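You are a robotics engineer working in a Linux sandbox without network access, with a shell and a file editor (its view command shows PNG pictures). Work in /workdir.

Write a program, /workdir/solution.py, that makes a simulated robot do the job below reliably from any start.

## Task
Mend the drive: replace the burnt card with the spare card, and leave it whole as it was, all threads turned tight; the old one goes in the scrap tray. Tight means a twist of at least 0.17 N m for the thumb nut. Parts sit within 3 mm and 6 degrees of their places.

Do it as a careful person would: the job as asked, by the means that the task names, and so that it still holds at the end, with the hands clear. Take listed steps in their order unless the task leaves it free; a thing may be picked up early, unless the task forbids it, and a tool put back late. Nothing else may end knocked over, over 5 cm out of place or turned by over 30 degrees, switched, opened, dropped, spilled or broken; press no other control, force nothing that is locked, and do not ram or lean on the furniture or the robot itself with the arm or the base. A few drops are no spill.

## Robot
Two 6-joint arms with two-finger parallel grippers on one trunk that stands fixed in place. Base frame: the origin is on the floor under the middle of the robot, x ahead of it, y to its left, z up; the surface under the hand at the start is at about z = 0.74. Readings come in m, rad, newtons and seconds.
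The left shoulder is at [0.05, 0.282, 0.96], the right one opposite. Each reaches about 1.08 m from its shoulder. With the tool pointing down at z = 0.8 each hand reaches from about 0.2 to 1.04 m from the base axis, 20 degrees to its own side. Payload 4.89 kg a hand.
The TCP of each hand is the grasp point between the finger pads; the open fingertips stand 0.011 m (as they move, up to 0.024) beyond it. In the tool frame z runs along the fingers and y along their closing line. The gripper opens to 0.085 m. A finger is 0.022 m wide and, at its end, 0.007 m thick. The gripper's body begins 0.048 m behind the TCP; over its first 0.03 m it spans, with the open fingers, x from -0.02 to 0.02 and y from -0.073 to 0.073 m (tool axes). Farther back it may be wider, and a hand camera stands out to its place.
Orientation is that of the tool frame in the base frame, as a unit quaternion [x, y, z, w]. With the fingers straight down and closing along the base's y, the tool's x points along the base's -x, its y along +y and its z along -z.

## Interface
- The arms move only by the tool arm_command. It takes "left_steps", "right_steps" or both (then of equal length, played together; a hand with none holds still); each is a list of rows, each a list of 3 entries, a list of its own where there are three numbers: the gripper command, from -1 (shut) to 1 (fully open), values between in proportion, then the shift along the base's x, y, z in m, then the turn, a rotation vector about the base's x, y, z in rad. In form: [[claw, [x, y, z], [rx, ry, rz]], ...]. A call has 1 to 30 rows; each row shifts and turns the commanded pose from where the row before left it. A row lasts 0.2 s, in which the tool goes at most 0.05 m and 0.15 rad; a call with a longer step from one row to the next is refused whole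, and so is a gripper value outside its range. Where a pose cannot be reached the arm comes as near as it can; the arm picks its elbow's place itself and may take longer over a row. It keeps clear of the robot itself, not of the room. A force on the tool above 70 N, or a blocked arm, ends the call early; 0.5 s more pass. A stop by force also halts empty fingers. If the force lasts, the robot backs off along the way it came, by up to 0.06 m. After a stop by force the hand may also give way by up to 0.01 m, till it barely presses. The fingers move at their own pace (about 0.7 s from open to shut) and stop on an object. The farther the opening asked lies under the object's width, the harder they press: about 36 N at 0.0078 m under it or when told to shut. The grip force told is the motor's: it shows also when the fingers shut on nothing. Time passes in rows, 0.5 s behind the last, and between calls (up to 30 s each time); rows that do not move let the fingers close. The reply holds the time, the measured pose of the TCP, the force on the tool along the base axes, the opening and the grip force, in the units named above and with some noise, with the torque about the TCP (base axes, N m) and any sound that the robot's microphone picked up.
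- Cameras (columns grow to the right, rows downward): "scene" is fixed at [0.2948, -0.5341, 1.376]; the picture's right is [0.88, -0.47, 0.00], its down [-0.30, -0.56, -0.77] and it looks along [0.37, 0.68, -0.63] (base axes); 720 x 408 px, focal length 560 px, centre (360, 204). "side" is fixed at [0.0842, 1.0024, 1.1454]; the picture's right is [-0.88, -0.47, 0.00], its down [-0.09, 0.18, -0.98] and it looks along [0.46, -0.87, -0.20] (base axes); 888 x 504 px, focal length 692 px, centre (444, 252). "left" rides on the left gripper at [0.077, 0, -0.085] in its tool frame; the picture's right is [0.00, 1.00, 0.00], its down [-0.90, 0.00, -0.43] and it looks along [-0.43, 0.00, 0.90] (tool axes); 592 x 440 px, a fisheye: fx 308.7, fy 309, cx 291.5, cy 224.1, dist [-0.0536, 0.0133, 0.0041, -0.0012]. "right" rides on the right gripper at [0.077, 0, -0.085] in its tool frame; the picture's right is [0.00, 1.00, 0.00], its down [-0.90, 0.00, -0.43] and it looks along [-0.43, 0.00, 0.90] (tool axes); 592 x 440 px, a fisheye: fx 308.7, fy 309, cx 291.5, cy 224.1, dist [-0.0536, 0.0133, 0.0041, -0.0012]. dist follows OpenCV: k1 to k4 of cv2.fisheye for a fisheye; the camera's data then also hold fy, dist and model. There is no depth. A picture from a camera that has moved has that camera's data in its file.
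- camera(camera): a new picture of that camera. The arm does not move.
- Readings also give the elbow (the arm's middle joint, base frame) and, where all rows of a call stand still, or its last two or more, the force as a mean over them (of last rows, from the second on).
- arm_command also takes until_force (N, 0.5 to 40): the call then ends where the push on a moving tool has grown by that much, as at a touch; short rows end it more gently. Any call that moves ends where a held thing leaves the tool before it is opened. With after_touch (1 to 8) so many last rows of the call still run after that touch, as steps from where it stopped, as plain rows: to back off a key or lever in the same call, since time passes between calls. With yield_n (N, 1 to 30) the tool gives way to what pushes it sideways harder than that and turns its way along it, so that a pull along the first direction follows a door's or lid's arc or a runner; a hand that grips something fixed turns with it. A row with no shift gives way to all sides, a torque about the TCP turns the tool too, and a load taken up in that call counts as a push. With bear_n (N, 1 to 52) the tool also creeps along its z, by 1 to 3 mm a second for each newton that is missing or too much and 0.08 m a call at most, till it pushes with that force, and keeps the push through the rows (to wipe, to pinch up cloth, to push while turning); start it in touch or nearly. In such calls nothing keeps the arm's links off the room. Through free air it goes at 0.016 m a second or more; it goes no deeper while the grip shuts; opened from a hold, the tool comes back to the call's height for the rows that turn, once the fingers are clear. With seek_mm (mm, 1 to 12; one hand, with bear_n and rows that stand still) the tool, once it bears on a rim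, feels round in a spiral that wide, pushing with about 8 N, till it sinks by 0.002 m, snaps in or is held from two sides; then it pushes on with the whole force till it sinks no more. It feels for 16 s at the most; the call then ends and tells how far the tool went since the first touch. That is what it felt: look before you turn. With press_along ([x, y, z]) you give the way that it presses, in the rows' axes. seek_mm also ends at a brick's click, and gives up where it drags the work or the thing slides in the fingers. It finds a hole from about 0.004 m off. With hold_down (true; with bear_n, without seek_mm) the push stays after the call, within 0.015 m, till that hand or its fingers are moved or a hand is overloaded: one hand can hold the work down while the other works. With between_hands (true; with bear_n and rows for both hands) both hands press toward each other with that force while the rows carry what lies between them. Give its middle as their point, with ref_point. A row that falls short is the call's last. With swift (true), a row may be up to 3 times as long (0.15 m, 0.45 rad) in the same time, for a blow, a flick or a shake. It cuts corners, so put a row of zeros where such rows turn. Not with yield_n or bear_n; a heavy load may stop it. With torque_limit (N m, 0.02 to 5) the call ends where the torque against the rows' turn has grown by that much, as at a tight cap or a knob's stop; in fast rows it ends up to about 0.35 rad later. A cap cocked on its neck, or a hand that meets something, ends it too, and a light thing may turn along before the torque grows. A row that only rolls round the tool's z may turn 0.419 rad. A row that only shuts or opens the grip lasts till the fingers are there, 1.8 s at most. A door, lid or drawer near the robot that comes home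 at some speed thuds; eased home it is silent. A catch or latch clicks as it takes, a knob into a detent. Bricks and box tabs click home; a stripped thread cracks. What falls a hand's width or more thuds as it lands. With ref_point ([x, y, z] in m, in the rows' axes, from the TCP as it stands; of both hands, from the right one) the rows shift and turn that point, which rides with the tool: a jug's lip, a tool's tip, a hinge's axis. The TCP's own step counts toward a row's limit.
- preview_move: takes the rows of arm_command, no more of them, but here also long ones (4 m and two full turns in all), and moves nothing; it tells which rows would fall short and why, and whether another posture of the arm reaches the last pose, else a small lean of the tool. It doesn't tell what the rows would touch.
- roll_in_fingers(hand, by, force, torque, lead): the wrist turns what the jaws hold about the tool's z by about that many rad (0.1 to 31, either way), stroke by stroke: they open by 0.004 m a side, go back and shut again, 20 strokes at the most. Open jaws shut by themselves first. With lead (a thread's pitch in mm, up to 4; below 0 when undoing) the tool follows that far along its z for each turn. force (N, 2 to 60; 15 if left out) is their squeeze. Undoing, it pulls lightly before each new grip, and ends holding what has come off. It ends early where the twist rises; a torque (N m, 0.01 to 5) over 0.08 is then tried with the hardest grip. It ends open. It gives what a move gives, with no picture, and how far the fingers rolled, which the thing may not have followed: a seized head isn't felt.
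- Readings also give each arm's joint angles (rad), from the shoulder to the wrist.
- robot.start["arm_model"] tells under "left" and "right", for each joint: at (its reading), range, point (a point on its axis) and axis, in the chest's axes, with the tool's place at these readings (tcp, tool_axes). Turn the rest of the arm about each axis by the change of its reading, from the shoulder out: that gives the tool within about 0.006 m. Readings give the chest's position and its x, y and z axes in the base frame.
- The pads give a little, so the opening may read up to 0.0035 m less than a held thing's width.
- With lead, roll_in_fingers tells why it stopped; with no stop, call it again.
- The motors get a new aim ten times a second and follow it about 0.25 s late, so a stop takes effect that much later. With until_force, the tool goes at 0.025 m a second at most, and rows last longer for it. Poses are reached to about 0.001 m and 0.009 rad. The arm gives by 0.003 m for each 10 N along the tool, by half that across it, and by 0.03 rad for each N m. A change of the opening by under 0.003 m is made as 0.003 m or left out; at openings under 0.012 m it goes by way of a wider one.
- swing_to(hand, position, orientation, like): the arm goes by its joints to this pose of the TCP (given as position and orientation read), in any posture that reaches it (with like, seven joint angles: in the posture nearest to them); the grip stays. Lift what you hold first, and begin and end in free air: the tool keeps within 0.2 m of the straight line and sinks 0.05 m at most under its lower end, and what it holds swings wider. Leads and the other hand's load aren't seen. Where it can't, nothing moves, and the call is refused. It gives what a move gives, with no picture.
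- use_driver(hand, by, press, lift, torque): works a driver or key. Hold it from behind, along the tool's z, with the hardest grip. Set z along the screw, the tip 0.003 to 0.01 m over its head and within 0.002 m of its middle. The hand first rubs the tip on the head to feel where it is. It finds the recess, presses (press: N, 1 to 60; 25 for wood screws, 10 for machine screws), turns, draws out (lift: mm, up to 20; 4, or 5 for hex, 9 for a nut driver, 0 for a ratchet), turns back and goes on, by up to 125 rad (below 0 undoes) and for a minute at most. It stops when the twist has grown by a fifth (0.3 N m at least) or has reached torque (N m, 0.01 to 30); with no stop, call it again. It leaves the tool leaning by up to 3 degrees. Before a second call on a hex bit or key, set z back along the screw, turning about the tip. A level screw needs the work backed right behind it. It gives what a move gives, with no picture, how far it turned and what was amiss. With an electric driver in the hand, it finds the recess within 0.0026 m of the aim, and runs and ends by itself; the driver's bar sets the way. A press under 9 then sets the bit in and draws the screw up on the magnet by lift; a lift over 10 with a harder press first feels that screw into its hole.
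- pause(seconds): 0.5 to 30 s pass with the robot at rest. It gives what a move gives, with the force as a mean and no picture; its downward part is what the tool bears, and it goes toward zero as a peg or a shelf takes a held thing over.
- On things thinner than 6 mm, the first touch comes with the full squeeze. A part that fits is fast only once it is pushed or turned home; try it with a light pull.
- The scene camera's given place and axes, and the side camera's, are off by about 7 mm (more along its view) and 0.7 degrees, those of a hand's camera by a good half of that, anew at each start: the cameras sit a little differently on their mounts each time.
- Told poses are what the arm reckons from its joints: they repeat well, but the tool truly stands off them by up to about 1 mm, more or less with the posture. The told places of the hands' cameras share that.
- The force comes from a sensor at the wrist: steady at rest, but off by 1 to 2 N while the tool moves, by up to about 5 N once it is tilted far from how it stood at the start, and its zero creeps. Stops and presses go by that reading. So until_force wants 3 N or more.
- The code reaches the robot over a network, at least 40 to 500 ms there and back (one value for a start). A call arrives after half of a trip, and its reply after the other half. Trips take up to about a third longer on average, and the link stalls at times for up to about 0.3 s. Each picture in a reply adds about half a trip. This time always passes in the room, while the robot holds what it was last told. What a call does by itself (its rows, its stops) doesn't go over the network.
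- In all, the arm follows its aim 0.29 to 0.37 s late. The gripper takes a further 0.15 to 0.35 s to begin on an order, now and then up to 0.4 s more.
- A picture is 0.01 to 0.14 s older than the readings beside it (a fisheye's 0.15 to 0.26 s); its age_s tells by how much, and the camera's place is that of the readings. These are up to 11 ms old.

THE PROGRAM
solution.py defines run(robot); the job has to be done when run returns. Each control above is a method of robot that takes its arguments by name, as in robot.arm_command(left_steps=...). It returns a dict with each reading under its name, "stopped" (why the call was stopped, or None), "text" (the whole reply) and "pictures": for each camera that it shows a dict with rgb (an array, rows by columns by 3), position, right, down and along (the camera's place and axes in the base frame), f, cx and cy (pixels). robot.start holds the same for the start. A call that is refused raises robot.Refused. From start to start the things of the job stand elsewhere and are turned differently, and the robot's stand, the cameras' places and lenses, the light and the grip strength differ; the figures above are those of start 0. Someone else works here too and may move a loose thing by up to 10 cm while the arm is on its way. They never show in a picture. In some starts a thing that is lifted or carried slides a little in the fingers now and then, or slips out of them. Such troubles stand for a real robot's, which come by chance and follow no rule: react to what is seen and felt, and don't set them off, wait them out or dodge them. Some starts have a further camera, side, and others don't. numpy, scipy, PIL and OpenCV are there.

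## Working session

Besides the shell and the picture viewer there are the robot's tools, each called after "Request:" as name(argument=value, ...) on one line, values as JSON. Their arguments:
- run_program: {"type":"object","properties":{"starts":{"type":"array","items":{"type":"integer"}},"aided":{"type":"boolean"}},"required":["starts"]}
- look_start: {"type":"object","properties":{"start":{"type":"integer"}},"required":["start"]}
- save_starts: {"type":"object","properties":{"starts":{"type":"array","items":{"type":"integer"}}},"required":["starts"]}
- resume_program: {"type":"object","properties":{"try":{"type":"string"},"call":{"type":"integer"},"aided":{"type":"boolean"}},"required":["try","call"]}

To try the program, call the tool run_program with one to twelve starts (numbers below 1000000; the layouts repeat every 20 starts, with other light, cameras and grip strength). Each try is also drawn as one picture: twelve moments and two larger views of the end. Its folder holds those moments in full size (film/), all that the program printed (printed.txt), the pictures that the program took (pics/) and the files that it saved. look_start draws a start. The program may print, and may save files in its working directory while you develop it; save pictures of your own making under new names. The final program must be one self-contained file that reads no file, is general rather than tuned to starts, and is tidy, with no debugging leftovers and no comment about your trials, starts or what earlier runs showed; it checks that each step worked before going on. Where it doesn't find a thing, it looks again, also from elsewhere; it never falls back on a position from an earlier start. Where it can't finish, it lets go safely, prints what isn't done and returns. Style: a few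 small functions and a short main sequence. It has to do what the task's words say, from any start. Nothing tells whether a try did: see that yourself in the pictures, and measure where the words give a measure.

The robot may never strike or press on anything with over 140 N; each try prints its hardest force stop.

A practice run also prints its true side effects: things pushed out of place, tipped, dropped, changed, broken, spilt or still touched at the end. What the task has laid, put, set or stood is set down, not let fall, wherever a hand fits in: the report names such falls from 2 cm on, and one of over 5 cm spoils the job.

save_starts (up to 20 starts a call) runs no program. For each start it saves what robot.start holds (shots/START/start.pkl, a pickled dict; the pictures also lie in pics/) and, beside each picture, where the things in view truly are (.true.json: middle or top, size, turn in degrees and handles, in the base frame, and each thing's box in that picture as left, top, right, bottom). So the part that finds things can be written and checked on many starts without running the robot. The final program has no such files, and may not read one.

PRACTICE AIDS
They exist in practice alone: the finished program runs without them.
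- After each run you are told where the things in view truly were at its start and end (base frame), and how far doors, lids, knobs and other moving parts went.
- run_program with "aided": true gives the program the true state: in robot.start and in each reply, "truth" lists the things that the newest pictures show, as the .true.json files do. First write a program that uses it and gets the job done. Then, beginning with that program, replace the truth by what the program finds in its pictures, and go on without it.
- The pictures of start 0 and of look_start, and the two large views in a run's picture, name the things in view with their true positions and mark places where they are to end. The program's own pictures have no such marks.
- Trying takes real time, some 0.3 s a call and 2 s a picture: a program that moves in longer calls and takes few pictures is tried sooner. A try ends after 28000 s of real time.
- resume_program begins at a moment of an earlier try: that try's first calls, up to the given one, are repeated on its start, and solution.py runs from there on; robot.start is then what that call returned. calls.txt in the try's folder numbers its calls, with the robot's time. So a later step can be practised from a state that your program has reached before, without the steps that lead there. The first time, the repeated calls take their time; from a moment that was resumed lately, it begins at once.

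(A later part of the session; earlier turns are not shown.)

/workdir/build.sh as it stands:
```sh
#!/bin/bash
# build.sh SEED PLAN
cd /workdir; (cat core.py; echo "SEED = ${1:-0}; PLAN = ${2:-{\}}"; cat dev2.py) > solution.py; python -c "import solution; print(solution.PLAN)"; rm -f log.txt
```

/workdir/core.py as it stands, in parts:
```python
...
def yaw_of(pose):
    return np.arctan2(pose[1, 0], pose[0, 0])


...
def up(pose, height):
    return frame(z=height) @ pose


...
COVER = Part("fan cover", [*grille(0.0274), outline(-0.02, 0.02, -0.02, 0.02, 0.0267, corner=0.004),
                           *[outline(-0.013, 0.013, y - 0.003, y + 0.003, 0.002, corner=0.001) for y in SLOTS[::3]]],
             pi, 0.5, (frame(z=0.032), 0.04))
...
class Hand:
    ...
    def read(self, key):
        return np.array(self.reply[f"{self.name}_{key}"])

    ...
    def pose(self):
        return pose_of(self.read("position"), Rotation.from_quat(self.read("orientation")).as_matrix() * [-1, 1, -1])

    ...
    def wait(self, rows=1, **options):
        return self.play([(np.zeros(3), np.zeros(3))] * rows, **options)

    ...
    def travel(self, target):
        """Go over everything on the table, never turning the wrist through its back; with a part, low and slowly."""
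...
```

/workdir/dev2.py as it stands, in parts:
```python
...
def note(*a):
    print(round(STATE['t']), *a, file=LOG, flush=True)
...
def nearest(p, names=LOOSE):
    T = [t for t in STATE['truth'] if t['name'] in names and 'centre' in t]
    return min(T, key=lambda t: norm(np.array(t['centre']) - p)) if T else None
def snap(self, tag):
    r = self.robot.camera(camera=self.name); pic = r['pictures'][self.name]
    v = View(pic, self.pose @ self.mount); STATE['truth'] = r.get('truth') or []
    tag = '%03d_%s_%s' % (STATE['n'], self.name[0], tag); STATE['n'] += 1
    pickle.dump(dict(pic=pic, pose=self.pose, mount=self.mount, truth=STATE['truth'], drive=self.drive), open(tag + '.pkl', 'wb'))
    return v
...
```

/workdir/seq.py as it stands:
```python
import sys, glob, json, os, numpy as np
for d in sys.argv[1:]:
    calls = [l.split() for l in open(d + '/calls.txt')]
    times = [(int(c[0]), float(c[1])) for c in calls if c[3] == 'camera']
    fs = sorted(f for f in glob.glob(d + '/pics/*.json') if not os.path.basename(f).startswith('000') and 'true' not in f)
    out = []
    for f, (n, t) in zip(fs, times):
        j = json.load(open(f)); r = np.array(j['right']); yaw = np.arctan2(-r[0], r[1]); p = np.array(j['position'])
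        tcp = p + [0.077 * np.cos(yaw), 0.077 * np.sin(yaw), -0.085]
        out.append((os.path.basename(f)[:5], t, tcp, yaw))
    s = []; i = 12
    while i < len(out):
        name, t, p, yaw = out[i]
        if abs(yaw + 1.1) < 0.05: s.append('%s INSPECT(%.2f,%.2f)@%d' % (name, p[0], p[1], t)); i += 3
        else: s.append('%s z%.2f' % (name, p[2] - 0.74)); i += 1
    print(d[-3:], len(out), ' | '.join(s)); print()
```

Request:
run_program(starts=[160,161,162,163,164,165,166,167,168,169,170,171])

```text
start 160: the program ran to its end; ended at 1062 s after 527 calls; force stops 0; side effects: none; picture: runs/043_start160/film.png
truly, at the start (base frame, m): fan cover middle [0.609, 0.0, 0.82], turned -90.0 degrees; red card middle [0.604, 0.069, 0.78], turned -90.0 degrees; red card middle [0.604, 0.023, 0.78], turned -90.0 degrees; red card middle [0.604, -0.023, 0.78], turned -90.0 degrees; spare card middle [0.689, -0.154, 0.77], turned -103.0 degrees; thumb nut middle [0.609, 0.11, 0.82], turned -90.0 degrees; thumb nut middle [0.609, -0.11, 0.82], turned -90.0 degrees; burnt card middle [0.604, -0.069, 0.78], turned -90.0 degrees; scrap tray top [0.695, 0.143, 0.744], turned 94.0 degrees; card holder middle [0.694, -0.155, 0.751], turned -103.0 degrees; scrap tray middle [0.695, 0.143, 0.754], turned 94.0 degrees
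truly, at the end (base frame, m): fan cover middle [0.608, 0.0, 0.82], turned -90.0 degrees; red card middle [0.604, 0.069, 0.78], turned -90.0 degrees; red card middle [0.604, 0.023, 0.78], turned -90.0 degrees; red card middle [0.604, -0.023, 0.78], turned -90.0 degrees; spare card middle [0.603, -0.069, 0.78], turned -90.0 degrees; thumb nut middle [0.609, 0.11, 0.82], turned -175.0 degrees; thumb nut middle [0.609, -0.11, 0.82], turned -170.0 degrees; burnt card middle [0.694, 0.146, 0.75], turned -178.0 degrees; scrap tray top [0.695, 0.143, 0.744], turned 94.0 degrees

start 161: the program ran to its end; ended at 1085 s after 530 calls; force stops 0; side effects: none; picture: runs/043_start161/film.png
truly, at the start (base frame, m): fan cover middle [0.609, 0.1, 0.82], turned -90.0 degrees; red card middle [0.604, 0.169, 0.78], turned -90.0 degrees; red card middle [0.604, 0.123, 0.78], turned -90.0 degrees; red card middle [0.604, 0.077, 0.78], turned -90.0 degrees; spare card middle [0.492, -0.074, 0.77], turned -115.0 degrees; thumb nut middle [0.609, 0.21, 0.82], turned -90.0 degrees; thumb nut middle [0.609, -0.01, 0.82], turned -90.0 degrees; burnt card middle [0.604, 0.031, 0.78], turned -90.0 degrees; scrap tray top [0.651, 0.291, 0.744], turned -38.0 degrees; scrap tray middle [0.651, 0.291, 0.754], turned -38.0 degrees; leaflet middle [0.942, 0.201, 0.873], turned -84.0 degrees; card holder middle [0.497, -0.076, 0.751], turned -115.0 degrees
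truly, at the end (base frame, m): fan cover middle [0.61, 0.099, 0.82], turned -90.0 degrees; red card middle [0.604, 0.169, 0.78], turned -90.0 degrees; red card middle [0.604, 0.123, 0.78], turned -90.0 degrees; red card middle [0.604, 0.077, 0.78], turned -90.0 degrees; spare card middle [0.604, 0.031, 0.78], turned -90.0 degrees; thumb nut middle [0.609, 0.21, 0.82], turned -179.0 degrees; thumb nut middle [0.609, -0.01, 0.82], turned -165.0 degrees; burnt card middle [0.655, 0.292, 0.75], turned -174.0 degrees; scrap tray top [0.651, 0.291, 0.744], turned -38.0 degrees; scrap tray middle [0.651, 0.291, 0.754], turned -38.0 degrees

start 162: the program ran to its end; ended at 1032 s after 530 calls; force stops 0; side effects: none; picture: runs/043_start162/film.png
truly, at the start (base frame, m): fan cover middle [0.709, 0.0, 0.82], turned -90.0 degrees; red card middle [0.704, 0.069, 0.78], turned -90.0 degrees; red card middle [0.704, 0.023, 0.78], turned -90.0 degrees; red card middle [0.704, -0.023, 0.78], turned -90.0 degrees; spare card middle [0.605, -0.144, 0.77], turned -91.0 degrees; thumb nut middle [0.709, 0.11, 0.82], turned -90.0 degrees; thumb nut middle [0.709, -0.11, 0.82], turned -90.0 degrees; burnt card middle [0.704, -0.069, 0.78], turned -90.0 degrees; scrap tray top [0.694, 0.23, 0.744], turned -90.0 degrees; card holder middle [0.61, -0.144, 0.751], turned -91.0 degrees; leaflet middle [0.888, -0.046, 0.873], turned -89.0 degrees; scrap tray middle [0.694, 0.23, 0.754], turned -90.0 degrees
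truly, at the end (base frame, m): fan cover middle [0.709, 0.001, 0.82], turned -90.0 degrees; red card middle [0.704, 0.069, 0.78], turned -90.0 degrees; red card middle [0.704, 0.023, 0.78], turned -90.0 degrees; red card middle [0.704, -0.023, 0.78], turned -90.0 degrees; spare card middle [0.704, -0.069, 0.78], turned -90.0 degrees; thumb nut middle [0.709, 0.11, 0.82], turned -176.0 degrees; thumb nut middle [0.709, -0.11, 0.82], turned -176.0 degrees; burnt card middle [0.694, 0.237, 0.75], turned -178.0 degrees; scrap tray top [0.694, 0.23, 0.744], turned -90.0 degrees; scrap tray middle [0.694, 0.23, 0.754], turned -90.0 degrees

start 163: the program ran to its end; ended at 1022 s after 527 calls; force stops 0; side effects: none; picture: runs/043_start163/film.png
truly, at the start (base frame, m): fan cover middle [0.659, 0.05, 0.82], turned -90.0 degrees; red card middle [0.654, 0.119, 0.78], turned -90.0 degrees; red card middle [0.654, 0.073, 0.78], turned -90.0 degrees; red card middle [0.654, 0.027, 0.78], turned -90.0 degrees; spare card middle [0.541, -0.106, 0.77], turned -59.0 degrees; thumb nut middle [0.659, 0.16, 0.82], turned -90.0 degrees; thumb nut middle [0.659, -0.06, 0.82], turned -90.0 degrees; burnt card middle [0.654, -0.019, 0.78], turned -90.0 degrees; scrap tray top [0.677, 0.248, 0.744], turned 88.0 degrees; scrap tray middle [0.677, 0.248, 0.754], turned 88.0 degrees; card holder middle [0.546, -0.103, 0.751], turned -59.0 degrees; leaflet middle [0.881, -0.026, 0.873], turned -89.0 degrees
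truly, at the end (base frame, m): fan cover middle [0.658, 0.049, 0.82], turned -90.0 degrees; red card middle [0.654, 0.119, 0.78], turned -90.0 degrees; red card middle [0.654, 0.073, 0.78], turned -90.0 degrees; red card middle [0.654, 0.027, 0.78], turned -90.0 degrees; spare card middle [0.654, -0.019, 0.78], turned -90.0 degrees; thumb nut middle [0.659, 0.16, 0.82], turned -171.0 degrees; thumb nut middle [0.659, -0.06, 0.82], turned -165.0 degrees; burnt card middle [0.677, 0.249, 0.75], turned -174.0 degrees; scrap tray top [0.677, 0.248, 0.744], turned 88.0 degrees; scrap tray middle [0.677, 0.248, 0.754], turned 88.0 degrees

start 164: the program ran to its end; ended at 1179 s after 528 calls; force stops 0; side effects: none; picture: runs/043_start164/film.png
truly, at the start (base frame, m): fan cover middle [0.659, 0.0, 0.82], turned -90.0 degrees; red card middle [0.654, 0.069, 0.78], turned -90.0 degrees; red card middle [0.654, 0.023, 0.78], turned -90.0 degrees; red card middle [0.654, -0.023, 0.78], turned -90.0 degrees; spare card middle [0.615, -0.207, 0.77], turned -91.0 degrees; thumb nut middle [0.659, 0.11, 0.82], turned -90.0 degrees; thumb nut middle [0.659, -0.11, 0.82], turned -90.0 degrees; burnt card middle [0.654, -0.069, 0.78], turned -90.0 degrees; scrap tray top [0.644, 0.23, 0.744], turned -90.0 degrees; card holder middle [0.621, -0.207, 0.751], turned -91.0 degrees; scrap tray middle [0.644, 0.23, 0.754], turned -90.0 degrees; leaflet middle [0.905, 0.029, 0.873], turned -101.0 degrees
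truly, at the end (base frame, m): fan cover middle [0.659, 0.0, 0.82], turned -90.0 degrees; red card middle [0.654, 0.069, 0.78], turned -90.0 degrees; red card middle [0.654, 0.023, 0.78], turned -90.0 degrees; red card middle [0.654, -0.023, 0.78], turned -90.0 degrees; spare card middle [0.653, -0.069, 0.78], turned -90.0 degrees; thumb nut middle [0.659, 0.11, 0.82], turned -176.0 degrees; thumb nut middle [0.659, -0.11, 0.82], turned -171.0 degrees; burnt card middle [0.644, 0.234, 0.75], turned 180.0 degrees; scrap tray top [0.644, 0.23, 0.744], turned -90.0 degrees; scrap tray middle [0.644, 0.23, 0.754], turned -90.0 degrees; card holder middle [0.62, -0.207, 0.751], turned -91.0 degrees

start 165: the program ran to its end; ended at 1001 s after 525 calls; force stops 0; side effects: none; picture: runs/043_start165/film.png
truly, at the start (base frame, m): fan cover middle [0.609, -0.05, 0.82], turned -90.0 degrees; red card middle [0.604, 0.019, 0.78], turned -90.0 degrees; red card middle [0.604, -0.027, 0.78], turned -90.0 degrees; red card middle [0.604, -0.073, 0.78], turned -90.0 degrees; spare card middle [0.654, -0.268, 0.77], turned -94.0 degrees; thumb nut middle [0.609, 0.06, 0.82], turned -90.0 degrees; thumb nut middle [0.609, -0.16, 0.82], turned -90.0 degrees; burnt card middle [0.604, -0.119, 0.78], turned -90.0 degrees; scrap tray top [0.594, 0.18, 0.744], turned -90.0 degrees; scrap tray middle [0.594, 0.18, 0.754], turned -90.0 degrees; card holder middle [0.659, -0.268, 0.751], turned -94.0 degrees; leaflet middle [0.84, -0.111, 0.873], turned -83.0 degrees
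truly, at the end (base frame, m): fan cover middle [0.609, -0.049, 0.82], turned -90.0 degrees; red card middle [0.604, 0.019, 0.78], turned -90.0 degrees; red card middle [0.604, -0.027, 0.78], turned -90.0 degrees; red card middle [0.604, -0.073, 0.78], turned -90.0 degrees; spare card middle [0.603, -0.119, 0.78], turned -90.0 degrees; thumb nut middle [0.609, 0.06, 0.82], turned -174.0 degrees; thumb nut middle [0.609, -0.16, 0.82], turned -171.0 degrees; burnt card middle [0.592, 0.186, 0.75], turned 178.0 degrees; scrap tray top [0.594, 0.18, 0.744], turned -90.0 degrees; card holder middle [0.659, -0.268, 0.751], turned -94.0 degrees; scrap tray middle [0.594, 0.18, 0.754], turned -90.0 degrees

start 166: the program ran to its end; ended at 1316 s after 569 calls; force stops 0; side effects: none; picture: runs/043_start166/film.png
truly, at the start (base frame, m): fan cover middle [0.609, 0.0, 0.82], turned -90.0 degrees; red card middle [0.604, 0.069, 0.78], turned -90.0 degrees; red card middle [0.604, 0.023, 0.78], turned -90.0 degrees; red card middle [0.604, -0.023, 0.78], turned -90.0 degrees; spare card middle [0.72, -0.182, 0.77], turned -66.0 degrees; thumb nut middle [0.609, 0.11, 0.82], turned -90.0 degrees; thumb nut middle [0.609, -0.11, 0.82], turned -90.0 degrees; burnt card middle [0.604, -0.069, 0.78], turned -90.0 degrees; scrap tray top [0.594, 0.23, 0.744], turned -90.0 degrees; scrap tray middle [0.594, 0.23, 0.754], turned -90.0 degrees; card holder middle [0.725, -0.18, 0.751], turned -66.0 degrees
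truly, at the end (base frame, m): fan cover middle [0.608, 0.001, 0.82], turned -90.0 degrees; red card middle [0.604, 0.069, 0.78], turned -90.0 degrees; red card middle [0.604, 0.023, 0.78], turned -90.0 degrees; red card middle [0.604, -0.023, 0.78], turned -90.0 degrees; spare card middle [0.605, -0.068, 0.78], turned -90.0 degrees; thumb nut middle [0.609, 0.11, 0.82], turned -179.0 degrees; thumb nut middle [0.609, -0.11, 0.82], turned -168.0 degrees; burnt card middle [0.592, 0.24, 0.75], turned 169.0 degrees; scrap tray top [0.594, 0.23, 0.744], turned -90.0 degrees; scrap tray middle [0.594, 0.23, 0.754], turned -90.0 degrees

start 167: the program ran to its end; ended at 995 s after 530 calls; force stops 0; side effects: none; picture: runs/043_start167/film.png
truly, at the start (base frame, m): fan cover middle [0.609, 0.0, 0.82], turned -90.0 degrees; red card middle [0.604, 0.069, 0.78], turned -90.0 degrees; red card middle [0.604, 0.023, 0.78], turned -90.0 degrees; red card middle [0.604, -0.023, 0.78], turned -90.0 degrees; spare card middle [0.51, -0.179, 0.77], turned -59.0 degrees; thumb nut middle [0.609, 0.11, 0.82], turned -90.0 degrees; thumb nut middle [0.609, -0.11, 0.82], turned -90.0 degrees; burnt card middle [0.604, -0.069, 0.78], turned -90.0 degrees; scrap tray top [0.617, 0.203, 0.744], turned 159.0 degrees; scrap tray middle [0.617, 0.203, 0.754], turned 159.0 degrees; card holder middle [0.515, -0.176, 0.751], turned -59.0 degrees; leaflet middle [0.935, -0.046, 0.873], turned -87.0 degrees
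truly, at the end (base frame, m): fan cover middle [0.609, 0.0, 0.82], turned -90.0 degrees; red card middle [0.604, 0.069, 0.78], turned -90.0 degrees; red card middle [0.604, 0.023, 0.78], turned -90.0 degrees; red card middle [0.604, -0.023, 0.78], turned -90.0 degrees; spare card middle [0.605, -0.069, 0.78], turned -90.0 degrees; thumb nut middle [0.609, 0.11, 0.82], turned -173.0 degrees; thumb nut middle [0.609, -0.11, 0.82], turned -178.0 degrees; burnt card middle [0.611, 0.201, 0.75], turned 171.0 degrees; scrap tray top [0.617, 0.203, 0.744], turned 158.0 degrees; card holder middle [0.515, -0.176, 0.751], turned -59.0 degrees; scrap tray middle [0.617, 0.203, 0.754], turned 158.0 degrees

start 168: the program ran to its end; ended at 988 s after 525 calls; force stops 0; side effects: none; picture: runs/043_start168/film.png
truly, at the start (base frame, m): fan cover middle [0.609, -0.05, 0.82], turned -90.0 degrees; red card middle [0.604, 0.019, 0.78], turned -90.0 degrees; red card middle [0.604, -0.027, 0.78], turned -90.0 degrees; red card middle [0.604, -0.073, 0.78], turned -90.0 degrees; spare card middle [0.624, -0.234, 0.77], turned -92.0 degrees; thumb nut middle [0.609, 0.06, 0.82], turned -90.0 degrees; thumb nut middle [0.609, -0.16, 0.82], turned -90.0 degrees; burnt card middle [0.604, -0.119, 0.78], turned -90.0 degrees; scrap tray top [0.614, 0.145, 0.744], turned -164.0 degrees; scrap tray middle [0.614, 0.145, 0.754], turned -164.0 degrees; card holder middle [0.63, -0.234, 0.751], turned -92.0 degrees
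truly, at the end (base frame, m): fan cover middle [0.609, -0.05, 0.82], turned -90.0 degrees; red card middle [0.604, 0.019, 0.78], turned -90.0 degrees; red card middle [0.604, -0.027, 0.78], turned -90.0 degrees; red card middle [0.604, -0.073, 0.78], turned -90.0 degrees; spare card middle [0.603, -0.119, 0.78], turned -90.0 degrees; thumb nut middle [0.609, 0.06, 0.82], turned -171.0 degrees; thumb nut middle [0.609, -0.16, 0.82], turned -174.0 degrees; burnt card middle [0.613, 0.148, 0.75], turned -175.0 degrees; scrap tray top [0.614, 0.145, 0.744], turned -164.0 degrees; card holder middle [0.629, -0.234, 0.751], turned -92.0 degrees

start 169: the program ran to its end; ended at 1074 s after 547 calls; force stops 0; side effects: none; picture: runs/043_start169/film.png
truly, at the start (base frame, m): fan cover middle [0.559, -0.05, 0.82], turned -90.0 degrees; red card middle [0.554, 0.019, 0.78], turned -90.0 degrees; red card middle [0.554, -0.027, 0.78], turned -90.0 degrees; red card middle [0.554, -0.073, 0.78], turned -90.0 degrees; spare card middle [0.423, -0.173, 0.77], turned -98.0 degrees; thumb nut middle [0.559, 0.06, 0.82], turned -90.0 degrees; thumb nut middle [0.559, -0.16, 0.82], turned -90.0 degrees; burnt card middle [0.554, -0.119, 0.78], turned -90.0 degrees; scrap tray top [0.544, 0.18, 0.744], turned -90.0 degrees; scrap tray middle [0.544, 0.18, 0.754], turned -90.0 degrees; card holder middle [0.428, -0.174, 0.751], turned -98.0 degrees; leaflet middle [0.784, -0.022, 0.873], turned -107.0 degrees
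truly, at the end (base frame, m): fan cover middle [0.56, -0.049, 0.82], turned -90.0 degrees; red card middle [0.554, 0.019, 0.78], turned -90.0 degrees; red card middle [0.554, -0.027, 0.78], turned -90.0 degrees; red card middle [0.554, -0.073, 0.78], turned -90.0 degrees; spare card middle [0.554, -0.119, 0.78], turned -90.0 degrees; thumb nut middle [0.559, 0.06, 0.82], turned -176.0 degrees; thumb nut middle [0.559, -0.16, 0.82], turned -169.0 degrees; burnt card middle [0.542, 0.182, 0.75], turned 179.0 degrees; scrap tray top [0.544, 0.18, 0.744], turned -90.0 degrees; scrap tray middle [0.544, 0.18, 0.754], turned -90.0 degrees; card holder middle [0.428, -0.174, 0.751], turned -98.0 degrees
Trying again: the fan cover slipped out of the fingers.

start 170: the program ran to its end; ended at 1046 s after 528 calls; force stops 0; side effects: none; picture: runs/043_start170/film.png
truly, at the start (base frame, m): fan cover middle [0.609, -0.05, 0.82], turned -90.0 degrees; red card middle [0.604, 0.019, 0.78], turned -90.0 degrees; red card middle [0.604, -0.027, 0.78], turned -90.0 degrees; red card middle [0.604, -0.073, 0.78], turned -90.0 degrees; spare card middle [0.453, -0.271, 0.77], turned -111.0 degrees; thumb nut middle [0.609, 0.06, 0.82], turned -90.0 degrees; thumb nut middle [0.609, -0.16, 0.82], turned -90.0 degrees; burnt card middle [0.604, -0.119, 0.78], turned -90.0 degrees; scrap tray top [0.65, 0.138, 0.744], turned -15.0 degrees; scrap tray middle [0.65, 0.138, 0.754], turned -15.0 degrees; card holder middle [0.458, -0.273, 0.751], turned -111.0 degrees
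truly, at the end (base frame, m): fan cover middle [0.609, -0.05, 0.82], turned -90.0 degrees; red card middle [0.604, 0.019, 0.78], turned -90.0 degrees; red card middle [0.604, -0.027, 0.78], turned -90.0 degrees; red card middle [0.604, -0.073, 0.78], turned -90.0 degrees; spare card middle [0.604, -0.119, 0.78], turned -90.0 degrees; thumb nut middle [0.609, 0.06, 0.82], turned -178.0 degrees; thumb nut middle [0.609, -0.16, 0.82], turned -177.0 degrees; burnt card middle [0.645, 0.144, 0.75], turned 175.0 degrees; scrap tray top [0.65, 0.138, 0.744], turned -15.0 degrees; card holder middle [0.457, -0.273, 0.751], turned -111.0 degrees

start 171: the program ran to its end; ended at 1019 s after 527 calls; force stops 0; side effects: none; picture: runs/043_start171/film.png
truly, at the start (base frame, m): fan cover middle [0.609, 0.0, 0.82], turned -90.0 degrees; red card middle [0.604, 0.069, 0.78], turned -90.0 degrees; red card middle [0.604, 0.023, 0.78], turned -90.0 degrees; red card middle [0.604, -0.023, 0.78], turned -90.0 degrees; spare card middle [0.592, -0.222, 0.77], turned -85.0 degrees; thumb nut middle [0.609, 0.11, 0.82], turned -90.0 degrees; thumb nut middle [0.609, -0.11, 0.82], turned -90.0 degrees; burnt card middle [0.604, -0.069, 0.78], turned -90.0 degrees; scrap tray top [0.594, 0.23, 0.744], turned -90.0 degrees; scrap tray middle [0.594, 0.23, 0.754], turned -90.0 degrees; card holder middle [0.598, -0.222, 0.751], turned -85.0 degrees; leaflet middle [0.853, 0.125, 0.873], turned -92.0 degrees
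truly, at the end (base frame, m): fan cover middle [0.609, 0.0, 0.82], turned -90.0 degrees; red card middle [0.604, 0.069, 0.78], turned -90.0 degrees; red card middle [0.604, 0.023, 0.78], turned -90.0 degrees; red card middle [0.604, -0.023, 0.78], turned -90.0 degrees; spare card middle [0.605, -0.069, 0.78], turned -90.0 degrees; thumb nut middle [0.609, 0.11, 0.82], turned -178.0 degrees; thumb nut middle [0.609, -0.11, 0.82], turned -177.0 degrees; burnt card middle [0.595, 0.237, 0.75], turned 180.0 degrees; scrap tray top [0.594, 0.23, 0.744], turned -90.0 degrees; scrap tray middle [0.594, 0.23, 0.754], turned -90.0 degrees; card holder middle [0.597, -0.222, 0.751], turned -86.0 degrees
```

Request:
run_program(starts=[172,173,174,175,176,177,178,179])

```text
start 172: the program ran to its end; ended at 1253 s after 584 calls; force stops 0; side effects: none; picture: runs/044_start172/film.png
truly, at the start (base frame, m): fan cover middle [0.609, 0.05, 0.82], turned -90.0 degrees; red card middle [0.604, 0.119, 0.78], turned -90.0 degrees; red card middle [0.604, 0.073, 0.78], turned -90.0 degrees; red card middle [0.604, 0.027, 0.78], turned -90.0 degrees; spare card middle [0.562, -0.169, 0.77], turned -85.0 degrees; thumb nut middle [0.609, 0.16, 0.82], turned -90.0 degrees; thumb nut middle [0.609, -0.06, 0.82], turned -90.0 degrees; burnt card middle [0.604, -0.019, 0.78], turned -90.0 degrees; scrap tray top [0.594, 0.28, 0.744], turned -90.0 degrees; scrap tray middle [0.594, 0.28, 0.754], turned -90.0 degrees; card holder middle [0.567, -0.169, 0.751], turned -85.0 degrees; leaflet middle [0.879, 0.115, 0.873], turned -82.0 degrees
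truly, at the end (base frame, m): fan cover middle [0.61, 0.05, 0.82], turned -90.0 degrees; red card middle [0.604, 0.119, 0.78], turned -90.0 degrees; red card middle [0.604, 0.073, 0.78], turned -90.0 degrees; red card middle [0.604, 0.027, 0.78], turned -90.0 degrees; spare card middle [0.604, -0.018, 0.78], turned -90.0 degrees; thumb nut middle [0.609, 0.16, 0.82], turned -176.0 degrees; thumb nut middle [0.609, -0.06, 0.82], turned -162.0 degrees; burnt card middle [0.602, 0.288, 0.75], turned -167.0 degrees; scrap tray top [0.594, 0.28, 0.744], turned -90.0 degrees; scrap tray middle [0.594, 0.28, 0.754], turned -90.0 degrees; card holder middle [0.568, -0.169, 0.751], turned -85.0 degrees
Trying again: the thumb nut slipped out of the fingers.
Trying again: the fingers did not close on the fan cover.

start 173: the program ran to its end; ended at 1069 s after 537 calls; force stops 0; side effects: none; picture: runs/044_start173/film.png
truly, at the start (base frame, m): fan cover middle [0.609, 0.05, 0.82], turned -90.0 degrees; red card middle [0.604, 0.119, 0.78], turned -90.0 degrees; red card middle [0.604, 0.073, 0.78], turned -90.0 degrees; red card middle [0.604, 0.027, 0.78], turned -90.0 degrees; spare card middle [0.575, -0.145, 0.77], turned -72.0 degrees; thumb nut middle [0.609, 0.16, 0.82], turned -90.0 degrees; thumb nut middle [0.609, -0.06, 0.82], turned -90.0 degrees; burnt card middle [0.604, -0.019, 0.78], turned -90.0 degrees; scrap tray top [0.706, -0.016, 0.744], turned 177.0 degrees; card holder middle [0.581, -0.144, 0.751], turned -72.0 degrees; scrap tray middle [0.706, -0.016, 0.754], turned 177.0 degrees
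truly, at the end (base frame, m): fan cover middle [0.609, 0.05, 0.82], turned -90.0 degrees; red card middle [0.604, 0.119, 0.78], turned -90.0 degrees; red card middle [0.604, 0.073, 0.78], turned -90.0 degrees; red card middle [0.604, 0.027, 0.78], turned -90.0 degrees; spare card middle [0.605, -0.019, 0.78], turned -90.0 degrees; thumb nut middle [0.609, 0.16, 0.82], turned -176.0 degrees; thumb nut middle [0.609, -0.06, 0.82], turned -176.0 degrees; burnt card middle [0.698, -0.011, 0.75], turned 169.0 degrees; scrap tray top [0.706, -0.017, 0.744], turned 177.0 degrees; card holder middle [0.58, -0.144, 0.751], turned -72.0 degrees

start 174: the program ran to its end; ended at 1293 s after 577 calls; force stops 0; side effects: none; picture: runs/044_start174/film.png
truly, at the start (base frame, m): fan cover middle [0.609, 0.0, 0.82], turned -90.0 degrees; red card middle [0.604, 0.069, 0.78], turned -90.0 degrees; red card middle [0.604, 0.023, 0.78], turned -90.0 degrees; red card middle [0.604, -0.023, 0.78], turned -90.0 degrees; spare card middle [0.607, -0.193, 0.77], turned -121.0 degrees; thumb nut middle [0.609, 0.11, 0.82], turned -90.0 degrees; thumb nut middle [0.609, -0.11, 0.82], turned -90.0 degrees; burnt card middle [0.604, -0.069, 0.78], turned -90.0 degrees; scrap tray top [0.631, 0.204, 0.744], turned -32.0 degrees; scrap tray middle [0.631, 0.204, 0.754], turned -32.0 degrees; card holder middle [0.612, -0.195, 0.751], turned -121.0 degrees
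truly, at the end (base frame, m): fan cover middle [0.609, 0.0, 0.82], turned -90.0 degrees; red card middle [0.604, 0.069, 0.78], turned -90.0 degrees; red card middle [0.604, 0.023, 0.78], turned -90.0 degrees; red card middle [0.604, -0.023, 0.78], turned -90.0 degrees; spare card middle [0.603, -0.069, 0.78], turned -90.0 degrees; thumb nut middle [0.609, 0.11, 0.82], turned 162.0 degrees; thumb nut middle [0.609, -0.11, 0.82], turned -173.0 degrees; burnt card middle [0.629, 0.201, 0.75], turned -90.0 degrees; scrap tray top [0.63, 0.2, 0.744], turned -31.0 degrees; card holder middle [0.612, -0.195, 0.751], turned -121.0 degrees; scrap tray middle [0.63, 0.2, 0.754], turned -31.0 degrees
Trying again: the thumb nut slipped out of the fingers.
Trying again: the card slipped out of the fingers.

start 175: the program ran to its end; ended at 1213 s after 621 calls; force stops 0; side effects: none; picture: runs/044_start175/film.png
truly, at the start (base frame, m): fan cover middle [0.609, -0.1, 0.82], turned -90.0 degrees; red card middle [0.604, -0.031, 0.78], turned -90.0 degrees; red card middle [0.604, -0.077, 0.78], turned -90.0 degrees; red card middle [0.604, -0.123, 0.78], turned -90.0 degrees; spare card middle [0.645, -0.333, 0.77], turned -127.0 degrees; thumb nut middle [0.609, 0.01, 0.82], turned -90.0 degrees; thumb nut middle [0.609, -0.21, 0.82], turned -90.0 degrees; burnt card middle [0.604, -0.169, 0.78], turned -90.0 degrees; scrap tray top [0.594, 0.13, 0.744], turned -90.0 degrees; card holder middle [0.649, -0.336, 0.751], turned -127.0 degrees; scrap tray middle [0.594, 0.13, 0.754], turned -90.0 degrees; leaflet middle [0.842, 0.007, 0.873], turned -87.0 degrees
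truly, at the end (base frame, m): fan cover middle [0.609, -0.101, 0.82], turned -90.0 degrees; red card middle [0.604, -0.031, 0.78], turned -90.0 degrees; red card middle [0.604, -0.077, 0.78], turned -90.0 degrees; red card middle [0.604, -0.123, 0.78], turned -90.0 degrees; spare card middle [0.603, -0.169, 0.78], turned -90.0 degrees; thumb nut middle [0.609, 0.01, 0.82], turned -177.0 degrees; thumb nut middle [0.609, -0.21, 0.82], turned -172.0 degrees; burnt card middle [0.598, 0.135, 0.75], turned -174.0 degrees; scrap tray top [0.594, 0.13, 0.744], turned -90.0 degrees; card holder middle [0.649, -0.336, 0.751], turned -127.0 degrees
Trying again: the fan cover does not go onto its seat.
Trying again: the fan cover does not go onto its seat.
Trying again: the fan cover slipped out of the fingers.

start 176: the program ran to its end; ended at 1415 s after 631 calls; force stops 0; side effects: none; picture: runs/044_start176/film.png
truly, at the start (base frame, m): fan cover middle [0.609, -0.05, 0.82], turned -90.0 degrees; red card middle [0.604, 0.019, 0.78], turned -90.0 degrees; red card middle [0.604, -0.027, 0.78], turned -90.0 degrees; red card middle [0.604, -0.073, 0.78], turned -90.0 degrees; spare card middle [0.703, -0.127, 0.77], turned -97.0 degrees; thumb nut middle [0.609, 0.06, 0.82], turned -90.0 degrees; thumb nut middle [0.609, -0.16, 0.82], turned -90.0 degrees; burnt card middle [0.604, -0.119, 0.78], turned -90.0 degrees; scrap tray top [0.584, 0.148, 0.744], turned -170.0 degrees; scrap tray middle [0.584, 0.148, 0.754], turned -170.0 degrees; leaflet middle [0.881, 0.059, 0.873], turned -95.0 degrees; card holder middle [0.708, -0.128, 0.751], turned -97.0 degrees
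truly, at the end (base frame, m): fan cover middle [0.609, -0.049, 0.82], turned -90.0 degrees; red card middle [0.604, 0.019, 0.78], turned -90.0 degrees; red card middle [0.604, -0.027, 0.78], turned -90.0 degrees; red card middle [0.604, -0.073, 0.78], turned -90.0 degrees; spare card middle [0.603, -0.119, 0.78], turned -90.0 degrees; thumb nut middle [0.609, 0.06, 0.82], turned -174.0 degrees; thumb nut middle [0.609, -0.16, 0.82], turned -179.0 degrees; burnt card middle [0.582, 0.152, 0.75], turned 179.0 degrees; scrap tray top [0.584, 0.148, 0.744], turned -170.0 degrees; scrap tray middle [0.584, 0.148, 0.754], turned -170.0 degrees
Trying again: the fan cover does not go onto its seat.
Trying again: the fan cover does not go onto its seat.

start 177: the program ran to its end; ended at 1089 s after 536 calls; force stops 0; side effects: none; picture: runs/044_start177/film.png
truly, at the start (base frame, m): fan cover middle [0.609, 0.05, 0.82], turned -90.0 degrees; red card middle [0.604, 0.119, 0.78], turned -90.0 degrees; red card middle [0.604, 0.073, 0.78], turned -90.0 degrees; red card middle [0.604, 0.027, 0.78], turned -90.0 degrees; spare card middle [0.448, -0.029, 0.77], turned -120.0 degrees; thumb nut middle [0.609, 0.16, 0.82], turned -90.0 degrees; thumb nut middle [0.609, -0.06, 0.82], turned -90.0 degrees; burnt card middle [0.604, -0.019, 0.78], turned -90.0 degrees; scrap tray top [0.614, 0.252, 0.744], turned -158.0 degrees; scrap tray middle [0.614, 0.252, 0.754], turned -158.0 degrees; card holder middle [0.453, -0.032, 0.751], turned -120.0 degrees; leaflet middle [0.845, 0.01, 0.873], turned -92.0 degrees
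truly, at the end (base frame, m): fan cover middle [0.609, 0.051, 0.82], turned -90.0 degrees; red card middle [0.604, 0.119, 0.78], turned -90.0 degrees; red card middle [0.604, 0.073, 0.78], turned -90.0 degrees; red card middle [0.604, 0.027, 0.78], turned -90.0 degrees; spare card middle [0.602, -0.019, 0.78], turned -90.0 degrees; thumb nut middle [0.609, 0.16, 0.82], turned -167.0 degrees; thumb nut middle [0.609, -0.06, 0.82], turned -174.0 degrees; burnt card middle [0.61, 0.255, 0.75], turned -173.0 degrees; scrap tray top [0.614, 0.252, 0.744], turned -158.0 degrees; scrap tray middle [0.614, 0.252, 0.754], turned -158.0 degrees

start 178: the program ran to its end; ended at 991 s after 528 calls; force stops 0; side effects: none; picture: runs/044_start178/film.png
truly, at the start (base frame, m): fan cover middle [0.659, 0.0, 0.82], turned -90.0 degrees; red card middle [0.654, 0.069, 0.78], turned -90.0 degrees; red card middle [0.654, 0.023, 0.78], turned -90.0 degrees; red card middle [0.654, -0.023, 0.78], turned -90.0 degrees; spare card middle [0.557, -0.189, 0.77], turned -86.0 degrees; thumb nut middle [0.659, 0.11, 0.82], turned -90.0 degrees; thumb nut middle [0.659, -0.11, 0.82], turned -90.0 degrees; burnt card middle [0.654, -0.069, 0.78], turned -90.0 degrees; scrap tray top [0.644, 0.23, 0.744], turned -90.0 degrees; scrap tray middle [0.644, 0.23, 0.754], turned -90.0 degrees; card holder middle [0.563, -0.189, 0.751], turned -86.0 degrees; leaflet middle [0.912, 0.01, 0.873], turned -73.0 degrees
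truly, at the end (base frame, m): fan cover middle [0.659, 0.001, 0.82], turned -90.0 degrees; red card middle [0.654, 0.069, 0.78], turned -90.0 degrees; red card middle [0.654, 0.023, 0.78], turned -90.0 degrees; red card middle [0.654, -0.023, 0.78], turned -90.0 degrees; spare card middle [0.654, -0.069, 0.78], turned -90.0 degrees; thumb nut middle [0.659, 0.11, 0.82], turned -177.0 degrees; thumb nut middle [0.659, -0.11, 0.82], turned -173.0 degrees; burnt card middle [0.645, 0.235, 0.75], turned 179.0 degrees; scrap tray top [0.644, 0.23, 0.744], turned -90.0 degrees; scrap tray middle [0.644, 0.23, 0.754], turned -90.0 degrees; card holder middle [0.563, -0.189, 0.751], turned -86.0 degrees

start 179: the program ran to its end; ended at 1048 s after 528 calls; force stops 0; side effects: none; picture: runs/044_start179/film.png
truly, at the start (base frame, m): fan cover middle [0.659, 0.0, 0.82], turned -90.0 degrees; red card middle [0.654, 0.069, 0.78], turned -90.0 degrees; red card middle [0.654, 0.023, 0.78], turned -90.0 degrees; red card middle [0.654, -0.023, 0.78], turned -90.0 degrees; spare card middle [0.496, -0.168, 0.77], turned -99.0 degrees; thumb nut middle [0.659, 0.11, 0.82], turned -90.0 degrees; thumb nut middle [0.659, -0.11, 0.82], turned -90.0 degrees; burnt card middle [0.654, -0.069, 0.78], turned -90.0 degrees; scrap tray top [0.714, 0.189, 0.744], turned -1.0 degrees; scrap tray middle [0.714, 0.189, 0.754], turned -1.0 degrees; card holder middle [0.502, -0.169, 0.751], turned -99.0 degrees; leaflet middle [0.954, 0.103, 0.873], turned -77.0 degrees
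truly, at the end (base frame, m): fan cover middle [0.659, 0.0, 0.82], turned -90.0 degrees; red card middle [0.654, 0.069, 0.78], turned -90.0 degrees; red card middle [0.654, 0.023, 0.78], turned -90.0 degrees; red card middle [0.654, -0.023, 0.78], turned -90.0 degrees; spare card middle [0.653, -0.069, 0.78], turned -90.0 degrees; thumb nut middle [0.659, 0.11, 0.82], turned -179.0 degrees; thumb nut middle [0.659, -0.11, 0.82], turned -175.0 degrees; burnt card middle [0.714, 0.187, 0.75], turned 178.0 degrees; scrap tray top [0.714, 0.189, 0.744], turned -1.0 degrees; card holder middle [0.501, -0.169, 0.751], turned -99.0 degrees
```

```bash
cd /workdir && python seq.py runs/044_start175 runs/044_start176 runs/043_start166 && cat >> dev2.py <<'EOF'
_insert = insert
def insert(hand, seat, lead_in, force, depth=None):
    if hand.part is COVER:
        hand.travel(up(seat @ inv(hand.held), lead_in + 0.014)); hand.wait(); snap(hand, 'over')
        t = nearest(hand.pose[:3, 3], ('fan cover',)); note('OVER', np.round(seat[:3, 3], 4), round(yaw_of(seat), 4), 'believed', np.round((hand.pose @ hand.held)[:3, 3] * 1000, 1), 'true', t and (t['centre'], t['yaw'], t['tilt']), 'gap', hand.read('finger_gap'))
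    return _insert(hand, seat, lead_in, force, depth)
EOF
./build.sh
```

```text
175 61 080_r z0.25 | 086_r INSPECT(0.61,-0.21)@103 | 184_r z0.25 | 190_r INSPECT(0.61,0.01)@263 | 280_r z0.25 | 285_r INSPECT(0.61,-0.10)@424 | 311_l z0.17 | 316_l z0.24 | 320_l INSPECT(0.59,0.13)@487 | 341_l z0.15 | 351_l z0.15 | 358_r z0.24 | 362_r INSPECT(0.65,-0.34)@562 | 394_r z0.24 | 398_r INSPECT(0.44,-0.10)@638 | 421_r z0.25 | 432_r z0.24 | 436_r INSPECT(0.41,-0.20)@721 | 459_r z0.25 | 470_r z0.24 | 474_r INSPECT(0.41,-0.20)@801 | 493_r z0.24 | 497_r INSPECT(0.41,-0.20)@844 | 523_r z0.24 | 527_r INSPECT(0.51,-0.21)@903 | 604_r z0.24 | 608_r INSPECT(0.51,0.01)@1060

176 65 081_r z0.25 | 087_r INSPECT(0.61,-0.16)@121 | 184_r z0.25 | 190_r INSPECT(0.61,0.06)@300 | 280_r z0.25 | 285_r INSPECT(0.61,-0.05)@479 | 311_l z0.17 | 316_l z0.24 | 320_l INSPECT(0.58,0.15)@549 | 341_l z0.15 | 351_l z0.15 | 358_r z0.24 | 363_r INSPECT(0.44,-0.05)@633 | 376_r z0.24 | 380_r INSPECT(0.30,-0.44)@690 | 393_r z0.24 | 397_r INSPECT(0.71,-0.13)@749 | 428_r z0.24 | 432_r INSPECT(0.44,-0.05)@831 | 455_r z0.25 | 465_r z0.24 | 470_r INSPECT(0.41,-0.15)@919 | 493_r z0.25 | 503_r z0.24 | 507_r INSPECT(0.41,-0.15)@1007 | 533_r z0.24 | 537_r INSPECT(0.51,-0.16)@1071 | 614_r z0.24 | 618_r INSPECT(0.51,0.06)@1248

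166 58 081_r z0.25 | 087_r INSPECT(0.61,-0.11)@123 | 185_r z0.25 | 190_r INSPECT(0.61,0.11)@310 | 281_r z0.25 | 286_r INSPECT(0.61,0.00)@497 | 312_l z0.17 | 316_l z0.24 | 320_l INSPECT(0.59,0.23)@568 | 342_l z0.15 | 351_l z0.15 | 359_r z0.24 | 363_r INSPECT(0.44,-0.00)@655 | 376_r INSPECT(0.58,-0.07)@704 | 389_r z0.24 | 393_r INSPECT(0.33,-0.39)@762 | 406_r z0.24 | 410_r INSPECT(0.71,-0.18)@822 | 440_r z0.24 | 445_r INSPECT(0.44,0.00)@907 | 469_r z0.24 | 473_r INSPECT(0.51,-0.11)@968 | 550_r z0.24 | 554_r INSPECT(0.51,0.11)@1143

{}
```

Request:
run_program(starts=[175,176,114,112], aided=true)

```text
start 175: the program ran to its end; ended at 497 s after 283 calls; force stops 0; side effects: none; picture: runs/045_start175/film.png
truly, at the start (base frame, m): fan cover middle [0.609, -0.1, 0.82], turned -90.0 degrees; red card middle [0.604, -0.031, 0.78], turned -90.0 degrees; red card middle [0.604, -0.077, 0.78], turned -90.0 degrees; red card middle [0.604, -0.123, 0.78], turned -90.0 degrees; spare card middle [0.645, -0.333, 0.77], turned -127.0 degrees; thumb nut middle [0.609, 0.01, 0.82], turned -90.0 degrees; thumb nut middle [0.609, -0.21, 0.82], turned -90.0 degrees; burnt card middle [0.604, -0.169, 0.78], turned -90.0 degrees; scrap tray top [0.594, 0.13, 0.744], turned -90.0 degrees; card holder middle [0.649, -0.336, 0.751], turned -127.0 degrees; scrap tray middle [0.594, 0.13, 0.754], turned -90.0 degrees; leaflet middle [0.842, 0.007, 0.873], turned -87.0 degrees
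truly, at the end (base frame, m): fan cover middle [0.438, -0.1, 0.753], turned -90.0 degrees; red card middle [0.604, -0.031, 0.78], turned -90.0 degrees; red card middle [0.604, -0.077, 0.78], turned -90.0 degrees; red card middle [0.604, -0.123, 0.78], turned -90.0 degrees; spare card middle [0.645, -0.333, 0.77], turned -127.0 degrees; thumb nut middle [0.51, 0.01, 0.746], turned -147.0 degrees; thumb nut middle [0.509, -0.21, 0.746], turned -148.0 degrees; burnt card middle [0.604, -0.169, 0.78], turned -90.0 degrees; scrap tray top [0.594, 0.13, 0.744], turned -90.0 degrees; scrap tray middle [0.594, 0.13, 0.754], turned -90.0 degrees; leaflet middle [0.842, 0.007, 0.873], turned -87.0 degrees; card holder middle [0.649, -0.336, 0.751], turned -127.0 degrees
Not done: IndexError('tuple index out of range') 497 []

start 176: the program ran to its end; ended at 565 s after 283 calls; force stops 0; side effects: none; picture: runs/045_start176/film.png
truly, at the start (base frame, m): fan cover middle [0.609, -0.05, 0.82], turned -90.0 degrees; red card middle [0.604, 0.019, 0.78], turned -90.0 degrees; red card middle [0.604, -0.027, 0.78], turned -90.0 degrees; red card middle [0.604, -0.073, 0.78], turned -90.0 degrees; spare card middle [0.703, -0.127, 0.77], turned -97.0 degrees; thumb nut middle [0.609, 0.06, 0.82], turned -90.0 degrees; thumb nut middle [0.609, -0.16, 0.82], turned -90.0 degrees; burnt card middle [0.604, -0.119, 0.78], turned -90.0 degrees; scrap tray top [0.584, 0.148, 0.744], turned -170.0 degrees; scrap tray middle [0.584, 0.148, 0.754], turned -170.0 degrees; leaflet middle [0.881, 0.059, 0.873], turned -95.0 degrees; card holder middle [0.708, -0.128, 0.751], turned -97.0 degrees
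truly, at the end (base frame, m): fan cover middle [0.438, -0.05, 0.753], turned -90.0 degrees; red card middle [0.604, 0.019, 0.78], turned -90.0 degrees; red card middle [0.604, -0.027, 0.78], turned -90.0 degrees; red card middle [0.604, -0.073, 0.78], turned -90.0 degrees; spare card middle [0.703, -0.127, 0.77], turned -97.0 degrees; thumb nut middle [0.51, 0.06, 0.746], turned -150.0 degrees; thumb nut middle [0.51, -0.16, 0.746], turned -149.0 degrees; burnt card middle [0.604, -0.119, 0.78], turned -90.0 degrees; scrap tray top [0.584, 0.148, 0.744], turned -170.0 degrees; scrap tray middle [0.584, 0.148, 0.754], turned -170.0 degrees; leaflet middle [0.881, 0.059, 0.873], turned -95.0 degrees; card holder middle [0.708, -0.128, 0.751], turned -97.0 degrees
Not done: IndexError('tuple index out of range') 565 []

start 114: the program ran to its end; ended at 530 s after 283 calls; force stops 0; side effects: none; picture: runs/045_start114/film.png
truly, at the start (base frame, m): fan cover middle [0.609, 0.0, 0.82], turned -90.0 degrees; red card middle [0.604, 0.069, 0.78], turned -90.0 degrees; red card middle [0.604, 0.023, 0.78], turned -90.0 degrees; red card middle [0.604, -0.023, 0.78], turned -90.0 degrees; spare card middle [0.607, -0.192, 0.77], turned -121.0 degrees; thumb nut middle [0.609, 0.11, 0.82], turned -90.0 degrees; thumb nut middle [0.609, -0.11, 0.82], turned -90.0 degrees; burnt card middle [0.604, -0.069, 0.78], turned -90.0 degrees; scrap tray top [0.631, 0.204, 0.744], turned -32.0 degrees; card holder middle [0.612, -0.195, 0.751], turned -121.0 degrees; scrap tray middle [0.631, 0.204, 0.754], turned -32.0 degrees; leaflet middle [0.878, 0.001, 0.873], turned -91.0 degrees
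truly, at the end (base frame, m): fan cover middle [0.439, 0.0, 0.753], turned -90.0 degrees; red card middle [0.604, 0.069, 0.78], turned -90.0 degrees; red card middle [0.604, 0.023, 0.78], turned -90.0 degrees; red card middle [0.604, -0.023, 0.78], turned -90.0 degrees; spare card middle [0.607, -0.192, 0.77], turned -121.0 degrees; thumb nut middle [0.51, 0.11, 0.746], turned -137.0 degrees; thumb nut middle [0.51, -0.11, 0.746], turned -146.0 degrees; burnt card middle [0.604, -0.069, 0.78], turned -90.0 degrees; scrap tray top [0.631, 0.204, 0.744], turned -32.0 degrees; scrap tray middle [0.631, 0.204, 0.754], turned -32.0 degrees; leaflet middle [0.878, 0.001, 0.873], turned -91.0 degrees; card holder middle [0.612, -0.195, 0.751], turned -121.0 degrees
Not done: IndexError('tuple index out of range') 530 []

start 112: the program ran to its end; ended at 720 s after 364 calls; force stops 0; side effects: none; picture: runs/045_start112/film.png
truly, at the start (base frame, m): fan cover middle [0.609, 0.05, 0.82], turned -90.0 degrees; red card middle [0.604, 0.119, 0.78], turned -90.0 degrees; red card middle [0.604, 0.073, 0.78], turned -90.0 degrees; red card middle [0.604, 0.027, 0.78], turned -90.0 degrees; spare card middle [0.562, -0.17, 0.77], turned -85.0 degrees; thumb nut middle [0.609, 0.16, 0.82], turned -90.0 degrees; thumb nut middle [0.609, -0.06, 0.82], turned -90.0 degrees; burnt card middle [0.604, -0.019, 0.78], turned -90.0 degrees; scrap tray top [0.594, 0.28, 0.744], turned -90.0 degrees; scrap tray middle [0.594, 0.28, 0.754], turned -90.0 degrees; leaflet middle [0.879, 0.115, 0.873], turned -82.0 degrees; card holder middle [0.567, -0.169, 0.751], turned -85.0 degrees
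truly, at the end (base frame, m): fan cover middle [0.439, 0.05, 0.753], turned -90.0 degrees; red card middle [0.604, 0.119, 0.78], turned -90.0 degrees; red card middle [0.604, 0.073, 0.78], turned -90.0 degrees; red card middle [0.604, 0.027, 0.78], turned -90.0 degrees; spare card middle [0.562, -0.17, 0.77], turned -85.0 degrees; thumb nut middle [0.51, 0.16, 0.746], turned -147.0 degrees; thumb nut middle [0.51, -0.063, 0.746], turned -135.0 degrees; burnt card middle [0.604, -0.019, 0.78], turned -90.0 degrees; scrap tray top [0.594, 0.28, 0.744], turned -90.0 degrees; scrap tray middle [0.594, 0.28, 0.754], turned -90.0 degrees; leaflet middle [0.879, 0.115, 0.873], turned -82.0 degrees; card holder middle [0.567, -0.169, 0.751], turned -85.0 degrees
Trying again: the thumb nut slipped out of the fingers.
Trying again: the thumb nut had to be set upright.
Not done: IndexError('tuple index out of range') 719 ['267 the thumb nut slipped out of the fingers', '390 the thumb nut had to be set upright']
```

```bash
cd /workdir && cp core_v4.py solution.py; for s in 175 176 114 112; do echo == $s; grep -E "calibrated|COVER|OVER|cover|EVENT|insert" runs/045_start$s/log.txt | grep -v search | cut -c1-230; done
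```

```text
== 175
45 calibrated [ 607.6 -100.2  739.5] 0.0002 0.82 3.2
95 calibrated [ 609.2 -100.2  740.3] -0.0013 0.81 2.6
435 inspect 24 COVER [ 609.3 -100.   806.3] -0.3 tilt 0 0.86 6.8 ('fan cover', [0.609, -0.1, 0.82], -90.0, 0)
== 176
53 calibrated [609.  -49.8 739.8] 0.0006 0.81 2.9
110 calibrated [608.9 -49.8 739.8] 0.0013 0.75 2.6
496 inspect 24 COVER [609.  -49.7 805.8] -0.4 tilt 0 0.82 6.7 ('fan cover', [0.609, -0.05, 0.82], -90.0, 0)
== 114
49 calibrated [608.5   0.6 739.8] 0.0003 0.77 2.8
101 calibrated [609.    0.6 739.5] 0.0005 0.8 2.8
462 inspect 24 COVER [609.    0.3 805.5] -0.3 tilt 0 0.82 7.3 ('fan cover', [0.609, 0.0, 0.82], -90.0, 0)
== 112
51 calibrated [609.   50.4 740.1] -0.0002 0.8 2.5
106 calibrated [609.3  49.8 739.5] -0.0001 0.82 2.9
267 EVENT 267 the thumb nut slipped out of the fingers
390 EVENT 390 the thumb nut had to be set upright
652 inspect 35 COVER [609.2  49.8 805.5] 0.6 tilt 0 0.83 6.5 ('fan cover', [0.609, 0.05, 0.82], -90.0, 0)
```

```bash
cd /workdir && tail -n 22 runs/045_start175/log.txt | cut -c1-220
```

```text
476 redness [0.07 0.47 0.46 0.44]
480 search 26 scrap tray 0.98 [593. 130.]
497 Traceback (most recent call last):
  File "solution.py", line 879, in run
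    mend(left, right, [0] * 9); right.retire(); print('done', round(STATE['t']), STATE['events'])
    ~~~~^^^^^^^^^^^^^^^^^^^^^^
  File "solution.py", line 751, in mend
    scrap_card(left, slot, find_tray(left))
                           ~~~~~~~~~^^^^^^
  File "solution.py", line 476, in find_tray
    return frame(*locate(hand, [TRAY], hand.drive @ frame(y=0.2))[1][:2, 3], hand.table)
                  ~~~~~~^^^^^^^^^^^^^^^^^^^^^^^^^^^^^^^^^^^^^^^^^
  File "solution.py", line 437, in locate
    found = inspect(hand, parts, rough)
  File "solution.py", line 819, in g
    t = time.process_time(); r = f(*a, **k); after(r, time.process_time() - t, *a); return r
                                             ~~~~~^^^^^^^^^^^^^^^^^^^^^^^^^^^^^^^^
  File "solution.py", line 825, in a_inspect
    k = ([n for n, p in globals().items() if p is part] + [part.name + str(part.grips[0][1])])[0]
                                                                           ~~~~~~~~~~^^^
IndexError: tuple index out of range
```

```bash
cd /workdir && sed -i 's/str(part.grips\[0\]\[1\])/str(part.grips and part.grips[0][1])/' dev2.py && ./build.sh
```

```text
{}
```

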